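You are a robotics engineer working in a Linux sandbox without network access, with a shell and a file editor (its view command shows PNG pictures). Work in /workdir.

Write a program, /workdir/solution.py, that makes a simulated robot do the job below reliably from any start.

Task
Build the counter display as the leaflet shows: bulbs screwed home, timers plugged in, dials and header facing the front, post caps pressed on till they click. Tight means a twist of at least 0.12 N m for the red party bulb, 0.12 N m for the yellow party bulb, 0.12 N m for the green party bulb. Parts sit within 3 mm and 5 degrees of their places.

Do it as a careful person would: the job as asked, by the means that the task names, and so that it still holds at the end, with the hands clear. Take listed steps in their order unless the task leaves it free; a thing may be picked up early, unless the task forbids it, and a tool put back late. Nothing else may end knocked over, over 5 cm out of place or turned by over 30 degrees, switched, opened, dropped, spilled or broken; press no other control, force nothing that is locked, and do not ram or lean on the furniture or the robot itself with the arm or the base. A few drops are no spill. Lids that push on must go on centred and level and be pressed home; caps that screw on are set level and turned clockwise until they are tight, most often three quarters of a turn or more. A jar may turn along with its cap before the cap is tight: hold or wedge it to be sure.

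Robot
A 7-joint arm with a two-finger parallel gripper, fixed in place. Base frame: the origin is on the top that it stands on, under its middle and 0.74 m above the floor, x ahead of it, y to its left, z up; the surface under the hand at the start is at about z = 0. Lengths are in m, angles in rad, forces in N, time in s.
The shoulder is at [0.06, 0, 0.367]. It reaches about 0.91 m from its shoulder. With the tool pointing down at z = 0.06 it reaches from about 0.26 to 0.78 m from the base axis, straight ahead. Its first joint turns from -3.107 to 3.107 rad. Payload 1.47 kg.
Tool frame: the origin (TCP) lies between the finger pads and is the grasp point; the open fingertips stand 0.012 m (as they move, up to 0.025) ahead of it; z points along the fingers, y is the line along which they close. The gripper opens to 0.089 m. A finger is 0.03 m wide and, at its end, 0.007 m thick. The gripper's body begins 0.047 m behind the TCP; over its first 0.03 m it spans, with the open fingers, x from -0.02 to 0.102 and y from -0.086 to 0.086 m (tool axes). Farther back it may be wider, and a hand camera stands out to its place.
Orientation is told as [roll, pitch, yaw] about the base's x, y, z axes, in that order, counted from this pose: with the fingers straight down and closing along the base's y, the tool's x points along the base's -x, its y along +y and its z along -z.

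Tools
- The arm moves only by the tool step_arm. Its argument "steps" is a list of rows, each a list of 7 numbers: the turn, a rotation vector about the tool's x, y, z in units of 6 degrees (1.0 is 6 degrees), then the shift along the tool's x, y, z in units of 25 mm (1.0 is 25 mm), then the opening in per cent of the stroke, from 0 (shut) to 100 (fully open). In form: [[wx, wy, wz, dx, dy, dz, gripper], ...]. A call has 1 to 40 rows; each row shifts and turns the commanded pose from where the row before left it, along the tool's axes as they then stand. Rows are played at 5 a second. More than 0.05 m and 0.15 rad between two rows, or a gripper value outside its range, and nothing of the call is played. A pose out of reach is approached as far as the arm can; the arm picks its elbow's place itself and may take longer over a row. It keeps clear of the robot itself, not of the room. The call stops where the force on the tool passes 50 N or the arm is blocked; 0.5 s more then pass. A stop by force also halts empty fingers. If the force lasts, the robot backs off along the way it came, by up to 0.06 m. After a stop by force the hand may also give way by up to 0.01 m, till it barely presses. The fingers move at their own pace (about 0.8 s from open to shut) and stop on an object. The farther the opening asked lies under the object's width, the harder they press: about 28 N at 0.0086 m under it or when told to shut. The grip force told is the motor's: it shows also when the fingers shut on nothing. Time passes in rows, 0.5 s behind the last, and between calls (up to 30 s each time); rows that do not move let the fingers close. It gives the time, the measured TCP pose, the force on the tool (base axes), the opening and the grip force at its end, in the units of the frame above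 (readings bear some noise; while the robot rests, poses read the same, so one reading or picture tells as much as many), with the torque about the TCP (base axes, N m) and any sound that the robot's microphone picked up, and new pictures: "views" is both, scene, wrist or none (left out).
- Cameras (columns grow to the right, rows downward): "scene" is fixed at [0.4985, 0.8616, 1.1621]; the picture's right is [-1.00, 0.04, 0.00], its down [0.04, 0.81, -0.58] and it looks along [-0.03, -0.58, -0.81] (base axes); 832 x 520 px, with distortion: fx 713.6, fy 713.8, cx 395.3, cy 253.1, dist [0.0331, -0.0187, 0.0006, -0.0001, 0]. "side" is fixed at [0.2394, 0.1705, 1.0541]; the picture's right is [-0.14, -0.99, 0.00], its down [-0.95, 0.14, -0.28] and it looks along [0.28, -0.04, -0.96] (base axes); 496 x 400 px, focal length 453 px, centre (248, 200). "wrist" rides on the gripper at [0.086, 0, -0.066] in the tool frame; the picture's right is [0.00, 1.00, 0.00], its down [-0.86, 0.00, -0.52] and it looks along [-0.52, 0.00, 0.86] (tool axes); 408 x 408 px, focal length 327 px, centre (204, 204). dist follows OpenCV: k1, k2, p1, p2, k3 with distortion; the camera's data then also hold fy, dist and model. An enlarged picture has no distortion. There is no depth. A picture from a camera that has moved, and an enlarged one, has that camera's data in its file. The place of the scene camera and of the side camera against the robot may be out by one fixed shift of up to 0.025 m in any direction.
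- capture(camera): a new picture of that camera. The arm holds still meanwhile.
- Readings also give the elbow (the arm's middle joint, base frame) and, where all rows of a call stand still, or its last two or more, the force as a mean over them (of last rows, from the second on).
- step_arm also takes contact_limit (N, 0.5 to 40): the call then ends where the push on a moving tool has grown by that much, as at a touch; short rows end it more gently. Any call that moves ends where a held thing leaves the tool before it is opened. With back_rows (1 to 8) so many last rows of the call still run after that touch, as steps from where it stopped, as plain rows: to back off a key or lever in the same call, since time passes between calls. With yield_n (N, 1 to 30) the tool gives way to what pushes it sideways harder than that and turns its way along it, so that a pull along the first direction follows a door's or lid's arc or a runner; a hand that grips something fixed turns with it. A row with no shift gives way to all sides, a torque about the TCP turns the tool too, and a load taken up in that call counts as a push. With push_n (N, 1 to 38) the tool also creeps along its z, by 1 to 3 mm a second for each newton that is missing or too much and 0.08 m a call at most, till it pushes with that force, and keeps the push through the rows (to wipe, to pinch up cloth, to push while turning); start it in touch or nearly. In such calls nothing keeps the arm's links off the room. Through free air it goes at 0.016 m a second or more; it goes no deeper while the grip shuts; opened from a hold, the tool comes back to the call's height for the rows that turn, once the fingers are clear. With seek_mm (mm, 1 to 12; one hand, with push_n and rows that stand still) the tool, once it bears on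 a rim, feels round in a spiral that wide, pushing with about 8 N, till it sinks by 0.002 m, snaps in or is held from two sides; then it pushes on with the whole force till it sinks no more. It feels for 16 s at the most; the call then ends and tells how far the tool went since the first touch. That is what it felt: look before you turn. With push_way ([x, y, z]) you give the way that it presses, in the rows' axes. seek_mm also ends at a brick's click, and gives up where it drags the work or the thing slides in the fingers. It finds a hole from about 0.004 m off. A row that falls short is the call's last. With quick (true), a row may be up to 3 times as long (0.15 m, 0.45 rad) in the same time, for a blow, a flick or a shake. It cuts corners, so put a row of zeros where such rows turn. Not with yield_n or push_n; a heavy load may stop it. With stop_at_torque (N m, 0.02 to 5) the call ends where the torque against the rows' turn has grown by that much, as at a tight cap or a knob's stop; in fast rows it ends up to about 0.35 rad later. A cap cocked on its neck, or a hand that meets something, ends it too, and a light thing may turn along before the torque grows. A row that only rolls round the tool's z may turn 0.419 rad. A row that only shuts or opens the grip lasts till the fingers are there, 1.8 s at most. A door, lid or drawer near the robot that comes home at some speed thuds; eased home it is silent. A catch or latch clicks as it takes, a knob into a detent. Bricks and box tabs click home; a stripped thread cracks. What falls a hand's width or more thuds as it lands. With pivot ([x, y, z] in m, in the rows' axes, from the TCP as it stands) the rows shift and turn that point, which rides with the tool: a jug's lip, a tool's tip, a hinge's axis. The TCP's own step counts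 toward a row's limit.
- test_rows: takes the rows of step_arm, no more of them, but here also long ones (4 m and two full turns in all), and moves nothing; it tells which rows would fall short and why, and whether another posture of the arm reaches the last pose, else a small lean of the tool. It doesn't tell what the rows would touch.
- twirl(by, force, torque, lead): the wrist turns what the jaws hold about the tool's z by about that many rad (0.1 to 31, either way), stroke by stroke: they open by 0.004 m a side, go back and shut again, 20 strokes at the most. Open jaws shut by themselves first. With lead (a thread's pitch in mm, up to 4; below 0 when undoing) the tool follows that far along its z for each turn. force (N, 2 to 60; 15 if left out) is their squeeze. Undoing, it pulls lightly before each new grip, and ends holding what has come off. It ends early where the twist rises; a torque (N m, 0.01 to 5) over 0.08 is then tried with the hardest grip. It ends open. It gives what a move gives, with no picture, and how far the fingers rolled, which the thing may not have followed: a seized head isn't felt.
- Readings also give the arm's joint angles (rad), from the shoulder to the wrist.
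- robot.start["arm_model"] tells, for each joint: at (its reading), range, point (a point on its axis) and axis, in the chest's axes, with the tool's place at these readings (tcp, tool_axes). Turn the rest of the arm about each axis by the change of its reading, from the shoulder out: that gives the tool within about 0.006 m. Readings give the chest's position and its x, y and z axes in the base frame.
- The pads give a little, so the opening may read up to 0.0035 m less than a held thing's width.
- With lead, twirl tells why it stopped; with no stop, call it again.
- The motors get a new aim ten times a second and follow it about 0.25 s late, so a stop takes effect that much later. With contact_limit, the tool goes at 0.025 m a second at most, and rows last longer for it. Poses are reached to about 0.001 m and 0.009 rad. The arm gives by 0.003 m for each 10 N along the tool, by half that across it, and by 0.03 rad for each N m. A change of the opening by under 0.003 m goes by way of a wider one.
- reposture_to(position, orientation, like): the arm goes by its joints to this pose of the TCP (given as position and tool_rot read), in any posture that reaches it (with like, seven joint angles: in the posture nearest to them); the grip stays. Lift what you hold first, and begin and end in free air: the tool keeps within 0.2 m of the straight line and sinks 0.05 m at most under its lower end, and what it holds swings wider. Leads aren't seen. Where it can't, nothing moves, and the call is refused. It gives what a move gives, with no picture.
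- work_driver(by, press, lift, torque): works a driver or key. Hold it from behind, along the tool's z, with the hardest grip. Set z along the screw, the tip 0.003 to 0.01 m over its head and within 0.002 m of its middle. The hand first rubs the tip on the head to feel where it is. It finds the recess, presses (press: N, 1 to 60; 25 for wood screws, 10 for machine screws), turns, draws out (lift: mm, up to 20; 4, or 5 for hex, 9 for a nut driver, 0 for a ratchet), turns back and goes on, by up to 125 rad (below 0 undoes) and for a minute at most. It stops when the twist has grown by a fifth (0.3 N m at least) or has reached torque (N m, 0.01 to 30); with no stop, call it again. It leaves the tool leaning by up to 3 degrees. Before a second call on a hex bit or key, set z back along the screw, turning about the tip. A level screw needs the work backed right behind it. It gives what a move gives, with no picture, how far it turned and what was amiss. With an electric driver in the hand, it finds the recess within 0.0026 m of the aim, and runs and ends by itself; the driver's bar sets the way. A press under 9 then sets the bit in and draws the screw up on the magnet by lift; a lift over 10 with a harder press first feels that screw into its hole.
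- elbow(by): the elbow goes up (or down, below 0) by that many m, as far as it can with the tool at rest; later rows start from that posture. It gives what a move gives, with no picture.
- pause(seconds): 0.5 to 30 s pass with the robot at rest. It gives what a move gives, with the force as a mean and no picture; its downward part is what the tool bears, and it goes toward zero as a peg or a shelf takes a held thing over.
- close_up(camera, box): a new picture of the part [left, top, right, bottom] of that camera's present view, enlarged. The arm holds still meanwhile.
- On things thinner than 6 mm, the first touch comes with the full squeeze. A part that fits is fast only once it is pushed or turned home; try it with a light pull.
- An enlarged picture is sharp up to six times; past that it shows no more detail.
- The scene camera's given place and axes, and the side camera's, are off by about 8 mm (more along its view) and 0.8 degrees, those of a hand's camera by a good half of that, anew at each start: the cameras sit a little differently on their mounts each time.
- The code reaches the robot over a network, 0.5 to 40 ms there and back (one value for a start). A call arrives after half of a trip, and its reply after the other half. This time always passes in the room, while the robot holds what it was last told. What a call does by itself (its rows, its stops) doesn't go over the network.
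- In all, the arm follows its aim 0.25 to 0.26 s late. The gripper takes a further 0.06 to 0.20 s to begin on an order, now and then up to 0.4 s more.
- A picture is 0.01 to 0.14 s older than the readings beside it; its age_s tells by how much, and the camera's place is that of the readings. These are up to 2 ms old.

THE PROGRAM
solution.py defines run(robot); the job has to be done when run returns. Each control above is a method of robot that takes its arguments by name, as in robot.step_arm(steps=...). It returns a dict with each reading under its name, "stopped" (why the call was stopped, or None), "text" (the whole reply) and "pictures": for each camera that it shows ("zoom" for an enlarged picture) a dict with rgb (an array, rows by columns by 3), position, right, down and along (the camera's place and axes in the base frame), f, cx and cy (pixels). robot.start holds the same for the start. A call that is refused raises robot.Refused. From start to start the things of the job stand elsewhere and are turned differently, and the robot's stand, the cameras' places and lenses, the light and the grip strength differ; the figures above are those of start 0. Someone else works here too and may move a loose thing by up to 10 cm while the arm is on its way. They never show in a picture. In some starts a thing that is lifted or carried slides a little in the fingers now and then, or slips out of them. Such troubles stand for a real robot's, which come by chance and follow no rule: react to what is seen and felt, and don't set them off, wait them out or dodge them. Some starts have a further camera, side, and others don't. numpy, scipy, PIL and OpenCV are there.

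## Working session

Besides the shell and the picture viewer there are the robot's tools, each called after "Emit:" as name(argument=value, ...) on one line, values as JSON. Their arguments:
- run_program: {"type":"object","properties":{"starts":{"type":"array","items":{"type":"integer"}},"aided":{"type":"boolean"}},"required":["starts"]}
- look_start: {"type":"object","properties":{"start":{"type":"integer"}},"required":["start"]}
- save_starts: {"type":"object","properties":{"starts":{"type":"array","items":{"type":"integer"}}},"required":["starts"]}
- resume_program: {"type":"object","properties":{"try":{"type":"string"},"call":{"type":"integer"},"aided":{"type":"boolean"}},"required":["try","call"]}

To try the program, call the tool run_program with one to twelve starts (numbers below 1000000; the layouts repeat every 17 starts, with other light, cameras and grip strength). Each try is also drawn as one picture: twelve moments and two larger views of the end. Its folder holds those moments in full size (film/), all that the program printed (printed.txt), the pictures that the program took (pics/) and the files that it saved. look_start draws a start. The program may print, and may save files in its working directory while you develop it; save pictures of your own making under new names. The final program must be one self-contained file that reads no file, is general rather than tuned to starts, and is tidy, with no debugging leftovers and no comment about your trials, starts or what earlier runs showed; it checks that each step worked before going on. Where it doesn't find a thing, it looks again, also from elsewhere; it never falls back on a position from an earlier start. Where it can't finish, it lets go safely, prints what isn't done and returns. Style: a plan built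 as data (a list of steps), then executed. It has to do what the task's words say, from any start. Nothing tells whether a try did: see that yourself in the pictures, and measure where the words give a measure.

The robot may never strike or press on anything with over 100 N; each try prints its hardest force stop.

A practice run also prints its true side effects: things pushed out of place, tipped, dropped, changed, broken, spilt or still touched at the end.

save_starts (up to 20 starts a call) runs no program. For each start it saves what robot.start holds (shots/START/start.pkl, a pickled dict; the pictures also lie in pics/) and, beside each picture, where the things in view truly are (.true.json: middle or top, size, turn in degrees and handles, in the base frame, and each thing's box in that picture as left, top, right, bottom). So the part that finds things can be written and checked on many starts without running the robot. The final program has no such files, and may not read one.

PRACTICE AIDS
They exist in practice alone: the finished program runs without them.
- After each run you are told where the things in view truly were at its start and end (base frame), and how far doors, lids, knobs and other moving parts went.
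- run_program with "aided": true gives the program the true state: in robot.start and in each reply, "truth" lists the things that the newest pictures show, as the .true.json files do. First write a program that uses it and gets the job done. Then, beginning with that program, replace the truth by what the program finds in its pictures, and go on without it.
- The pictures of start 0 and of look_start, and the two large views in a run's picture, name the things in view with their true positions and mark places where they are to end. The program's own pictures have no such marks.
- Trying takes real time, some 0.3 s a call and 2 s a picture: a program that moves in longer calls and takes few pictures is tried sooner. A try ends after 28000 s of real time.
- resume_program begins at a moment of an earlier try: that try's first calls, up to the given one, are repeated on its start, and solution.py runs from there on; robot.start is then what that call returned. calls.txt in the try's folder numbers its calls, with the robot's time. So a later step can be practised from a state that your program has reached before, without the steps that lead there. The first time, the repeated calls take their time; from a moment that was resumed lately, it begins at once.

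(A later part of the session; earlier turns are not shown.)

```bash
cd /workdir/dev/src && cat 50_parts.py 60_cell.py
```

```text
# ---------------------------------------------------------------- the parts; each has its origin in the middle of its foot

@dataclass(frozen=True)
class Colour:
    """A hue with its tolerance, in degrees, and a mix of channels that sets it off from grey and from wood."""
    hue: float
    leeway: float
    mix: tuple

    def paint(self, rgb):
        hue, saturation, value = np.moveaxis(cv2.cvtColor(rgb, cv2.COLOR_RGB2HSV), -1, 0)
        miss = np.abs((hue - self.hue + 180) % 360 - 180)
        return ramp(miss, self.leeway, self.leeway / 2) * ramp(saturation, 0.3, 0.5) * ramp(value, 12, 25)


RED, ORANGE = Colour(357, 14, (1, -1.4, 0.4)), Colour(18, 11, (1, -1.4, 0.4))
YELLOW, GREEN = Colour(48, 12, (-0.3, 1, -0.7)), Colour(138, 40, (-1.3, 1.5, -0.2))
BLUE = Colour(205, 16, (-1, 0, 1))


@dataclass
class Grip:
    """The tool's pose in the part's frame, the width between the pads, and the opening to come with.

    With a roll the hand comes that much aslant, and the part falls in line with the pads once it is lifted.
    """
    tool: np.ndarray
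    width: float
    opening: float
    cost: float
    roll: float = 0.0

    def on(self, part):
        return part.pose @ self.tool @ spin(X, self.roll)


def turns(count):
    return [spin(Z, 2 * np.pi * i / count) for i in range(count)]


def both_ways(*degrees):
    return np.unique(np.outer((-DEG, DEG), degrees))


def by_tips(at, side, width, lean=0.0):
    """The tool's pose that puts the fingertips' lowest point level with `at`, and their middle over it."""
    return hand_pose(np.add(at, 0.015 * abs(np.sin(lean)) * Z), side, lean) @ pose(-tip_reach(width) * Z)


class Kind:
    """What the parts of one kind share.

    blocks, balls: the part as an obstacle and as a load.
    alike: the turns that leave it the same; lookalike: those that leave only its silhouette the same.
    rests: its poses on a level surface.
    anchor: the point at which `marks` peaks.
    play: how far it may rise, tilt about its own x and y, and turn, where it stands.
    wobble: how far it may tilt and turn in its seat if it is not home.
    probe: how far it goes into its seat with hardly any force.
    depth, push: how far it goes in all, and the force that takes it there.
    """
    alike = lookalike = turns(1)
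    wobble = (0.04, 0.04, 0.03)
    corners = (0,)
    probe = 0.007
    rests = [np.eye(4)]
    blur = 0.008
    push = 5

    def __init__(self, colour=None):
        self.colour = colour

    def marks(self, rgb, scale):
        return cv2.GaussianBlur(self.colour.paint(rgb), (0, 0), self.blur * scale)

    def faces_right(self, view, T):
        return True

    def entering(self, corner, inset, height):
        """Its pose as it comes to its seat, in the frame of the seat's mouth."""
        return pose(height * Z)


class Card(Kind):
    """A flat part that goes into its seat with one lower corner first.  The hand camera sees it edge on."""
    wobble = (0.003, 0.08, 0.01)
    corners = (-1, 1)

    def entering(self, corner, inset, height, slope=1.0):
        tip = corner * self.HALF * X
        return pose(tip + (-corner * inset, 0, height), corner * slope * self.SLOPE * Y) @ pose(-tip)


class Bulb(Kind):
    anchor, RADIUS = 0.0563 * Z, 0.0222
    blocks = [block(anchor, (0, 0, 0), RADIUS), block((0, 0, 0.02), (0, 0, 0.012), 0.008)]
    balls = np.array([(*anchor, RADIUS), (0, 0, 0.007, 0.007), (0, 0, 0.024, 0.01)])
    alike = turns(12)
    play = (0.001, 0.04, 0.04, 1e-6)
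    depth, SCREWED = 0.0115, 0.0202

    def outline(self, eye):
        across = unit(np.cross(Z, eye))
        stem = np.vstack([line(0.0069 * side + 0.005 * Z, 0.0069 * side + 0.021 * Z, side, BRIGHT, 8, either=1)
                          for side in (across, -across)]
                         + [near_side(ring(0.0035 * Z, 0.0065, BRIGHT, 24, either=1), eye),
                            near_side(ring(0.023 * Z, 0.008, BRIGHT, 24), eye)])
        aside = norm(np.cross(unit(stem[:, :3] - eye), self.anchor - eye), axis=1)
        return np.vstack([ball_outline(self.anchor, self.RADIUS, eye, self.colour.mix, 48),
                          stem[aside > self.RADIUS + 0.001]])

    def grips(self):
        return [Grip(hand_pose(self.anchor, side, lean) @ pose(-0.003 * Z), 0.045, 0.060, 2 * abs(lean))
                for side in np.arange(12) * 30 * DEG for lean in both_ways(0, 15)]


class Timer(Kind):
    anchor, BOTTOM, TOP = np.array((0, -0.018, 0.0555)), 0.019, 0.0512
    blocks = [block((0, 0, 0.0375), (0.022, 0.040, 0.0145), 0.004)]
    balls = np.array(grid((-0.009, 0.009), (-0.027, -0.009, 0.009, 0.027), (0.037,), 0.018)
                     + grid((-0.0095, 0.0095), (0,), (0.003, 0.011), 0.003))
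    rests = [pose(0.003 * Z)]
    play = (0.003, 0.2, 0.2, 0.2)
    depth, push = 0.019, 20
    BUTTON, PRESS = anchor[2] * Z, 38

    def marks(self, rgb, scale):
        """High on a dark disc of the dial's size that has something bright beside it."""
        light = np.log(rgb.mean(-1) + 10)
        inner, outer = (cv2.GaussianBlur(light, (0, 0), width * scale) for width in (0.011, 0.024))
        return outer - inner

    def outline(self, eye):
        body = box_outline((0, 0, 0.035), (0.0259, 0.0439, 0.0163), eye, BRIGHT, 0.007, 0.006, either=1)
        return np.vstack([body, skyline(ring(self.anchor, 0.022, -BRIGHT, 40), eye),
                          near_side(ring((*self.anchor[:2], self.TOP), 0.022, -BRIGHT, 40), eye)]
                         + [ring((x, 0.023, self.TOP), 0.0025, -BRIGHT, 8) for x in (-0.0096, 0.0096)])

    def grips(self):
        return [Grip(by_tips((0, y, self.BOTTOM + 0.005), side, 0.052, lean), 0.052, 0.066, abs(lean) + 15 * abs(y))
                for side in both_ways(90) for y in (0, -0.012, 0.012, -0.024, 0.024) for lean in both_ways(0, 15, 30)]


class Ticket(Card):
    HALF, SLOPE, HOOK = 0.025, 14 * DEG, 0.004
    anchor = 0.018 * Z
    blocks = [block(anchor, (HALF, 0.0015, 0.018))]
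    balls = np.array(grid(np.linspace(-0.022, 0.022, 7), (0,), (0.003, 0.018, 0.033), 0.003))
    blur = 0.014
    lookalike = turns(2)
    play = (1e-4, 0.04, 1e-4, 0.04)
    depth = 0.0092

    def outline(self, eye):
        return box_outline(self.anchor, (self.HALF, 0.0015, 0.018), eye, self.colour.mix, 0.003)

    def grips(self):
        return [Grip(by_tips(0.017 * Z, side, 0.003, lean), 0.003, 0.014, abs(lean))
                for side in (0, np.pi) for lean in both_ways(0, 12, 24, 32, 40)]


class Post(Kind):
    LENGTH = 0.177
    anchor = LENGTH / 2 * Z
    blocks = [block(anchor, (0.008, 0.008, LENGTH / 2))]
    balls = np.array(grid((0,), (0,), np.linspace(0.009, LENGTH - 0.009, 12), 0.01))
    lookalike = turns(4)
    play = (1e-4, 0.006, 0.006, 0.03)
    probe, depth = 0.018, 0.035

    def marks(self, rgb, scale):
        return np.zeros(rgb.shape[:2], np.float32)

    def outline(self, eye):
        top = self.LENGTH * Z
        shape = [box_outline(self.anchor, (0.008, 0.008, self.LENGTH / 2), eye, BRIGHT, 0.006, either=1),
                 line(top - 0.008 * (X + Y), top - 0.008 * (X - Y), -X, BRIGHT, 6, either=1),
                 line(top - 0.004 * Y, top + 0.004 * Y, X, BRIGHT, 6)]
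        for side in (-Y, Y):
            shape += [line(top + 0.008 * (side - X), top + 0.008 * (side + X), side, BRIGHT, 6, either=1),
                      line(top + 0.005 * side, top + 0.005 * side + 0.008 * X, -side, BRIGHT, 4, 0.2)]
            if eye[0] > 0.02:
                lip = 0.008 * X + 0.002 * side
                shape.append(line(lip + 0.04 * Z, lip + 0.165 * Z, side, -BRIGHT, 12))
        return np.vstack(shape)

    def grips(self):
        return [Grip(hand_pose((0, 0, self.LENGTH - 0.012), side, lean), 0.016, 0.036, abs(lean) + 0.2 * abs(np.sin(side)))
                for side in np.arange(4) * 90 * DEG for lean in both_ways(0, 12, 24)]


class Header(Card):
    HALF, HEIGHT, SLOPE, HOOK = 0.119, 0.130, 5 * DEG, 0.007
    anchor = HEIGHT / 2 * Z
    blocks = [block(anchor, (HALF, 0.0015, HEIGHT / 2))]
    balls = np.array(grid(np.linspace(-0.114, 0.114, 13), (0,), np.linspace(0.005, 0.125, 6), 0.005))
    lookalike = [spin(X, lean * DEG) @ turn for turn in turns(2) for lean in (0, -3, 3)]
    blur = 0.04
    play = (1e-4, 0.03, 1e-4, 0.02)
    depth, push = 0.142, 8

    def outline(self, eye):
        printed = eye[1] < -0.02
        sides = box_outline(self.anchor, (self.HALF, 0.0015, self.HEIGHT / 2), eye,
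                            self.colour.mix if printed else BRIGHT, 0.008, either=not printed)
        top = [line((-self.HALF, y, self.HEIGHT), (self.HALF, y, self.HEIGHT), np.sign(y) * Y, BRIGHT, 20, 0.02, 1)
               for y in (-0.0015, 0.0015)]
        return np.vstack([sides[sides[:, 2] < self.HEIGHT - 0.001], *top])

    def faces_right(self, view, T):
        """Whether the face in view is blue just where the printed one should be."""
        side = apply(inv(T), view.pose[:3, 3])[1]
        spots = apply(T, self.balls[self.balls[:, 2] > 0.04, :3])
        spots = spots[view.sees(spots)]
        if abs(side) < 0.04 or len(spots) < 10:
            return True
        return (view.look_up(self.colour.paint(view.rgb), spots).mean() > 0.25) == (side < 0)

    def grips(self):
        return [Grip(hand_pose((x, 0, self.HEIGHT - 0.008), side, lean), 0.003, 0.026,
                     abs(lean) + 12 * abs(roll) + 50 * abs(x), roll)
                for side in (0, np.pi) for x in (0, -0.015, 0.015) for lean in both_ways(0, 15, 30, 42)
                for roll in both_ways(0, 3, 6, 9)]


class Cap(Kind):
    anchor = 0.009 * Z
    blocks = [block(anchor, (0.0115, 0.0115, 0.009))]
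    balls = np.array(grid((-0.004, 0.004), (-0.004, 0.004), (0.009,), 0.009))
    alike = turns(4)
    play = (1e-4, 1e-4, 1e-4, 0.2)
    depth, push = 0.009, 12
    BUTTON, PRESS = 0.018 * Z, 20

    def outline(self, eye):
        return box_outline(self.anchor, (0.0113, 0.0113, 0.0092), eye, self.colour.mix, 0.0025, 0.0012)

    def grips(self):
        return [Grip(by_tips(0.004 * Z, side, 0.023, lean), 0.023, 0.040, 2 * abs(lean))
                for side in np.arange(4) * 90 * DEG for lean in both_ways(0, 12, 24)]


@dataclass(eq=False)
class Part:
    """A part, and where it is believed to be in the base frame."""
    kind: Kind
    pose: np.ndarray
    fitted: bool = False


# ---------------------------------------------------------------- finding postures and ways between them

@dataclass
class Exit:
    """Straight moves that lead from a pose into the open, and the posture there."""
    path: list
    q: np.ndarray
    length: float


class Cell:
    """The arm among the things around it."""

    def __init__(self, arm):
        self.arm, self.chain = arm, arm.chain
        self.kit = self.board = None
        self.parts = []
        self.held = self.hold = None

    def carry(self, part, hold):
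        """Notes which part is in the hand, if any, and its pose in the tool frame."""
        self.held, self.hold = part, hold
        self.arm.load = NO_LOAD if part is None else np.c_[apply(hold, part.kind.balls[:, :3]), part.kind.balls[:, 3]]

    def blocks(self, *without):
        found = STAND + [block((0, 0, -0.1), (2, 2, 0.1))]
        if self.kit is not None:
            found += moved(self.kit, PLINTH) + moved(self.board, BOARD + BACKDROP)
        for part in self.parts:
            if part is not self.held and part not in without:
                found += moved(part.pose, part.kind.blocks)
        return found

    def rate(self, paths, balls, blocks, margin=0.0):
        """What each short path of tool poses (n, m, 4, 4) costs; infinite if it is out of reach or not free."""
        costs = np.full(len(paths), np.inf)
        gaps = np.min([room(paths[:, i], balls, blocks) for i in range(paths.shape[1])], axis=0)
        free = np.flatnonzero(gaps > margin)
        if len(free):
            q, reached, cost = None, True, 0
            for i in range(paths.shape[1]):
                q, there = self.chain.solve(paths[free, i], q)
                reached &= there & (clearance(*self.chain.body(q, NO_LOAD), blocks) > 0.02)
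                cost = np.maximum(cost, self.chain.awkwardness(q))
            cost += 0.03 * np.abs(q - self.arm.q).sum(1) + 1.5 * ramp(gaps[free], margin + 0.008, margin)
            costs[free] = np.where(reached, cost, np.inf)
        return costs

    def open_to(self, opening):
        """Sets the opening of the empty hand, first drawing it back if the fingers would meet something."""
        arm = self.arm
        if abs(opening - arm.opening) > 0.001:
            balls = np.vstack([finger_balls(gap) for gap in np.linspace(arm.gap, opening, 5)])
            for _ in range(3):
                if room(arm.tool[None], balls, self.blocks())[0] < 0.005:
                    arm.glide(arm.tool @ pose(-0.025 * Z))
            arm.set_opening(opening)

    def exits(self, T, q, balls, blocks):
        """Ways up from a pose, and from there in or out, that end in a posture fit to sweep the joints from."""
        outward = unit((T[:3, 3] - self.chain.shoulder) * (1, 1, 0))
        least = min(room(T[None], balls, blocks)[0] - 0.002, 0.008)
        found = []
        for first in (Z, -T[:3, 2]):
            for up, out in itertools.product((0, 0.05, 0.1, 0.17, 0.25), (0, 0.06, -0.06, 0.14, -0.14, -0.28)):
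                above = pose(up * first) @ T
                path = [above] * bool(up) + [pose(out * outward) @ above] * bool(out)
                if room(along([T] + path), balls, blocks).min() > least:
                    found.append(Exit(path, q, up + abs(out)))
        corners = np.array([(way.path or [T])[0] for way in found])
        stops, turned = self.chain.solve(corners, np.tile(q, (len(found), 1)))
        stops, reached = self.chain.solve(np.array([(way.path or [T])[-1] for way in found]), stops)
        easy = turned & reached & (stops[:, 3] < self.chain.high[3] - 0.06)
        return [Exit(way.path, stop, way.length) for way, stop, ok in zip(found, stops, easy) if ok]

    def is_free(self, a, b, balls, blocks):
        """Whether a sweep of the joints keeps its distance, which at its ends may be less."""
        centres, radii = self.chain.body(sweep(a, b), balls)
        gaps = clearance(centres, radii, blocks)
        ends = [gaps[end] + 0.15 * norm(centres - centres[end], axis=2).max(1) for end in (0, -1)]
        return min(gaps[0], gaps[-1]) > 0.004 and (gaps >= np.minimum(np.minimum(*ends) - 0.002, 0.025)).all()

    def legs(self, a, b):
        """Splits a sweep of the joints until the tool keeps near the straight line in each piece."""
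        places = self.chain.forward(sweep(a, b))[0][:, :3, 3]
        stray = norm(places - np.linspace(places[0], places[-1], len(places)), axis=1).max()
        if stray < 0.16 and places[:, 2].min() > min(places[0, 2], places[-1, 2]) - 0.03:
            return [b]
        return self.legs(a, (a + b) / 2) + self.legs((a + b) / 2, b)

    def travel(self, goal):
        """Brings the tool to a pose: straight into the open, a sweep of the joints, and straight in again."""
        arm, balls, blocks = self.arm, self.arm.balls(), self.blocks()
        q, reached = self.chain.solve(goal[None])
        entries = self.exits(goal, q[0], balls, blocks) if reached[0] else []
        for _ in range(3):
            pairs = sorted(itertools.product(self.exits(arm.tool, arm.q, balls, blocks), entries),
                           key=lambda pair: sum(way.length + 0.1 * bool(way.path) for way in pair))
            out, entry = next(((out, entry) for out, entry in pairs[:600]
                               if self.is_free(out.q, entry.q, balls, blocks)), (None, None))
            if out is None:
                break
            if out.path:
                arm.glide(*out.path)
                if not self.is_free(arm.q, entry.q, balls, blocks):
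                    continue
            for leg in self.legs(arm.q, entry.q):
                arm.reposture(leg)
            if entry.path:
                arm.glide(*entry.path[-2::-1], goal)
            return
        raise Trouble('there is no free way')


def room(poses, balls, blocks):
    return clearance(carried(poses, balls), balls[:, 3], blocks)


def along(corners):
    """Poses at short intervals on straight moves that keep the tool's orientation."""
    places = [np.linspace(a[:3, 3], b[:3, 3], int(apart(a, b)[0] / 0.012) + 2) for a, b in zip(corners, corners[1:])]
    places = np.vstack([corners[0][:3, 3]] + places)
    poses = np.tile(corners[0], (len(places), 1, 1))
    poses[:, :3, 3] = places
    return poses


def sweep(a, b):
    return np.linspace(a, b, int(np.abs(b - a).max() / 0.04) + 6)
```

```bash
cd /workdir/dev/src && cat 70_eyes.py
```

```text
# ---------------------------------------------------------------- looking with the hand camera

def is_sound(result):
    return result.support > 0.5 and result.count >= 20


def settle(view, kind, guess, slide):
    """The pose of a part that stands near the guess, and the fit."""
    about = guess @ pose(kind.anchor)
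    found, result = fit_pose([view], lambda eye: shifted(kind.outline(eye + kind.anchor), -kind.anchor), about,
                             (0.01, 0.01, kind.play[0]), kind.play[1:], (0.003, 0.002, 0.0012, 0.0007, 0.0005), slide)
    return found @ pose(-kind.anchor), result


def shifted(shape, by):
    return shape + np.r_[by, np.zeros(10)]


def recognise(view, kind, guess, slide):
    """Like settle, but it also tries the part turned round, and gives None if the part is not there."""
    best, least = None, 0
    for turn in kind.lookalike:
        found, result = settle(view, kind, guess @ turn, slide)
        if is_sound(result) and result.merit > least and kind.faces_right(view, found):
            best, least = (found, result), 1.15 * result.merit
    return best


def likeness(view, kind, T, reach):
    """A quick measure of how well the part shows near T."""
    shape = kind.outline(apply(inv(T), view.pose[:3, 3]))[::2]
    shape = shape[view.sees(apply(T, shape[:, :3]))]
    if len(shape) < 10:
        return -1
    return best_shift(view, shape, *edge_pixels(view, shape, inv(view.pose) @ T), reach, 5)[1]


def sightings(view, kind, wanted):
    """Poses at which parts of this kind show, the clearest first.  `wanted` tells which places count."""
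    scale = view.focal[0] / norm(view.on_level(view.centre, 0.04) - view.pose[:3, 3])
    marks = kind.marks(view.rgb, scale)
    size = 2 * int(0.012 * scale) + 1
    peaks = np.argwhere((marks == cv2.dilate(marks, np.ones((size, size)))) & (marks > 0.03))[:, ::-1]
    peaks = [pixel for pixel in sorted(peaks, key=lambda pixel: -marks[pixel[1], pixel[0]])
             if wanted(view.on_level(pixel, BOARD_TOP + kind.anchor[2]))]
    found = []
    for pixel in peaks[:6]:
        guesses = []
        for rest in kind.rests:
            count = len(kind.alike) if tilt_of(rest) < 0.01 else 1
            for turn in turns(24)[:1 if count > 4 else 24 // count]:
                T = raised(turn @ rest, BOARD_TOP)
                anchor = apply(T, kind.anchor)
                guesses.append(pose(view.on_level(pixel, anchor[2]) - anchor) @ T)
        guesses.sort(key=lambda T: -likeness(view, kind, T, 0.008 * scale))
        fits = [settle(view, kind, T, 0.008) for T in guesses[:3]]
        T, result = max(fits, key=lambda pair: pair[1].merit)
        if is_sound(result) and kind.faces_right(view, T) and wanted(apply(T, kind.anchor)):
            found.append((T, result))
    return sorted(found, key=lambda pair: -pair[1].support)


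class Eyes:
    """Finds the kit and its parts, and sees how a part lies in the hand."""

    def __init__(self, cell):
        self.cell, self.arm = cell, cell.arm
        self.mount, self.balance = np.eye(4), 1.0

    def view(self, box=None):
        view = View(self.arm.picture(box), self.mount, self.balance)
        view.fingers = moved(self.arm.tool, finger_blocks(self.arm.gap))
        if self.cell.held:
            self.cell.held.pose = self.arm.tool @ self.cell.hold
        return view

    def focus(self, view, part=None):
        """Sets what may hide a part, or else the plinth, in this view."""
        cell = self.cell
        view.screens = view.fingers + [piece for other in cell.parts if other is not part
                                       for piece in moved(other.pose, other.kind.blocks)]
        if part:
            view.screens += moved(cell.kit, PLINTH) + moved(cell.board, BOARD[1:])
        return view

    def look_at(self, point, distance, sides=None, slant=20 * DEG, part=None, margin=0.015):
        """A view of a point, if it can be had from one of the azimuths `sides` and that far off the vertical."""
        cell = self.cell
        aim = apply(CAMERA_IN_TOOL, distance * unit(np.array((0, -0.08, 1))))
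        ways = np.array(list(itertools.product(np.arange(12) * 30 * DEG, np.array((-20, -5, 10, 25)) * DEG)))
        poses = np.array([hand_pose(point, *way) @ pose(-aim) for way in ways])
        blocks = cell.blocks()
        costs = cell.rate(poses[:, None], self.arm.balls(), blocks, margin) + 2 * np.abs(27 * DEG - ways[:, 1] - slant)
        if sides is not None:
            costs += 1.5 * np.abs(wrap(ways[:, :1] - sides)).min(1)
        if part:
            spots = apply(part.pose, part.kind.balls[:, :3])
            costs += [3 * screened(eye, spots, cell.blocks(part)).mean() for eye in (poses @ CAMERA_IN_TOOL)[:, :3, 3]]
        for i in np.argsort(costs)[:4]:
            if np.isfinite(costs[i]):
                try:
                    cell.travel(poses[i])
                    return self.view()
                except Lost:
                    raise
                except Trouble:
                    continue
        raise Trouble('there is no place to look from')

    def glance(self):
        """The kit's rough pose from the fixed cameras; the arm makes way for them if it has to."""
        arm = self.arm
        cameras = [name for name in ('scene', 'side') if name in arm.robot.start['pictures']]
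        for swing in (0, 0.9, -0.9, 0.01):
            if swing:
                self.cell.travel(hand_pose((0.06 + 0.33 * np.cos(swing), 0.33 * np.sin(swing), 0.42), swing))
            for name in cameras + ['wrist']:
                kit = find_plinth(View(arm.robot.capture(camera=name)['pictures'][name]))
                if kit is not None:
                    yield kit

    def survey(self, homes):
        """Finds the kit, measures the hand camera's mount on the plinth, and looks where the parts are."""
        cell = self.cell
        for kit in self.glance():
            self.lay_out(kit, homes)
            first = self.look_at(apply(kit, 0.05 * Z), 0.38, slant=10 * DEG, margin=0.06)
            kit = find_plinth(first)
            if kit is not None:
                break
        else:
            raise Trouble('the plinth is not to be seen')
        self.lay_out(kit, homes)
        self.balance = white_balance(first, kit)
        views, heading = [first], np.arctan2(kit[1, 0], kit[0, 0])
        for at, distance, side, slant in (((0.27, 0.07, 0.05), 0.34, 180, 15), ((0.13, 0, 0.06), 0.17, 90, 30),
                                          ((0, -0.01, 0.06), 0.19, 200, 30), ((-0.13, 0, 0.06), 0.17, 0, 30),
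                                          ((-0.27, 0.07, 0.08), 0.36, 0, 20)):
            views.append(self.look_at(apply(cell.kit, at), distance, heading + side * DEG, slant * DEG, margin=0.03))
            self.align(views)
        if self.align(views).support < 0.5:
            raise Trouble('the pictures of the plinth do not agree')
        self.lay_out(cell.kit, homes)
        for part in cell.parts:
            self.spot(part, views[1] if apply(inv(cell.kit), part.pose[:3, 3])[0] > 0 else views[-1])

    def lay_out(self, kit, homes):
        self.cell.kit = self.cell.board = kit
        self.cell.parts = [Part(kind, kit @ home) for kind, home in homes]

    def align(self, views):
        """Refines the kit's pose and the camera's mount on all views so far."""
        for view in views:
            self.focus(view)
        self.cell.kit, self.mount, result = calibrate(
            views, self.cell.kit, self.mount, (0.01, 0.01, 1e-5, 1e-5, 1e-5, 0.03), (0.005,) * 3 + (0.012,) * 3, 0.012)
        for view in views:
            view.pose = view.given @ self.mount
        return result

    def check_plinth(self, view):
        """Follows the plinth if it has shifted."""
        kit, result = fit_pose([self.focus(view)], plinth_outline, self.cell.kit, (0.002, 0.002, 1e-6),
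                               (1e-6, 1e-6, 0.003), (0.003, 0.0015, 0.0008, 0.0005))
        if result.support > 0.5 and result.count > 40:
            self.cell.kit = kit

    def spot(self, part, view):
        """Looks for a part in a view, first where it was; True if it is there."""
        kind, cell = part.kind, self.cell
        twins = [apply(other.pose, kind.anchor) for other in cell.parts if other.kind is kind and other is not part]

        def wanted(point):
            x, y, _ = apply(inv(cell.board), point)
            return abs(x) < 0.6 and -0.3 < y < 0.25 and all(norm((point - twin)[:2]) > 0.02 for twin in twins)

        self.focus(view, part)
        found = recognise(view, kind, part.pose, 0.008)
        if not found or found[1].support < 0.7:
            others = [recognise(view, kind, min((T @ turn for turn in kind.lookalike + kind.alike),
                                                key=lambda T: apart(T, part.pose)[1]), 0) or (T, result)
                      for T, result in sightings(view, kind, wanted)]
            found = max(others + [found] * bool(found), default=None,
                        key=lambda pair: pair[1].support - min(15 * apart(pair[0], part.pose)[0], 0.15))
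        if found:
            part.pose = found[0]
        return bool(found)

    def search(self, part):
        """Looks for a part from round where it was, and then all over the board."""
        cell = self.cell
        cell.open_to(STROKE)
        last = (*apply(part.pose, part.kind.anchor)[:2], 0.04)
        stations = [apply(cell.board, (x, y, 0.03)) for y in (0.06, -0.15) for x in (-0.3, 0, 0.3)]
        stations.sort(key=lambda point: norm(point - last))
        for i, point in enumerate([last] * 2 + stations * 2):
            try:
                view = self.look_at(np.array(point), 0.24 if i < 2 else 0.34, sides=2.2 * i, slant=15 * DEG)
            except Trouble:
                continue
            if self.spot(part, view):
                return
        raise Trouble('it is nowhere to be seen')

    def check_hold(self, view):
        """Measures how the part lies between the pads, where it can slide and turn."""
        cell, part = self.cell, self.cell.held
        kind, seen = part.kind, inv(CAMERA_IN_TOOL @ self.mount)
        free = (0.003, 0.0002, 0.003, 0.04 if isinstance(kind, Bulb) else 0.001, 0.05, 0.001)

        def measure(views, hold, reaches, slide=0.0):
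            result = fit([(self.focus(each, part), kind.outline, lambda values: seen @ nudge(values) @ hold)
                          for each in views], free, reaches, slide)
            return nudge(result.values) @ hold, result

        hold, result = measure([view], cell.hold, (0.0012, 0.0012, 0.0007))
        if result.support < 0.7:
            trials = [measure([view], spin(Y, angle) @ cell.hold, (0.002, 0.0012, 0.0007), 0.008)
                      for angle in both_ways(0, 4, 8, 13, 19, 26)]
            hold, result = max(trials + [(hold, result)] * is_sound(result), key=lambda pair: pair[1].merit)
        if is_sound(result):
            points = apply(self.arm.tool @ hold, kind.outline(apply(inv(hold), CAMERA_IN_TOOL[:3, 3]))[:, :3])
            points = points[view.sees(points)]
            rows = view.project(points)[:, 1]
            views = [view, self.view(view.box_around(points[rows < rows.min() + 60], 12))]
            cell.carry(part, measure(views, hold, (0.001, 0.0006, 0.0004))[0])

    def inspect(self, part, goal):
        """Looks whether a part sits at its goal, to within 3 mm and 5 degrees."""
        kind, views = part.kind, []
        goal = min((goal @ turn for turn in kind.alike), key=lambda T: apart(T, part.pose)[1])
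        front = np.arctan2(self.cell.kit[1, 1], self.cell.kit[0, 1]) + np.array((0, np.pi))
        for turn in (0, 0.7, -0.7):
            sides = front + turn if turn or isinstance(kind, Card) else None
            view = self.look_at(apply(goal, kind.anchor), 0.13 + 2 * kind.anchor[2] * (1 + abs(turn)), sides, 45 * DEG, part)
            views.append(self.focus(view, part))
            found, result = fit_pose(views, kind.outline, goal, (0.0001, 0.0001, 0.006), kind.wobble,
                                     (0.004, 0.003, 0.002, 0.0012, 0.0007, 0.0005))
            if is_sound(result) and misplacement(kind, found, goal) < 1 and kind.faces_right(view, found):
                part.pose = found
                return True
        if is_sound(result):
            part.pose = found
        return False


def misplacement(kind, T, goal):
    """How far a part is from its place, as a share of what is allowed."""
    distance = norm(apply(T, kind.anchor) - apply(goal, kind.anchor))
    return max(distance / 0.003, apart(T, goal)[1] / (5 * DEG))
```

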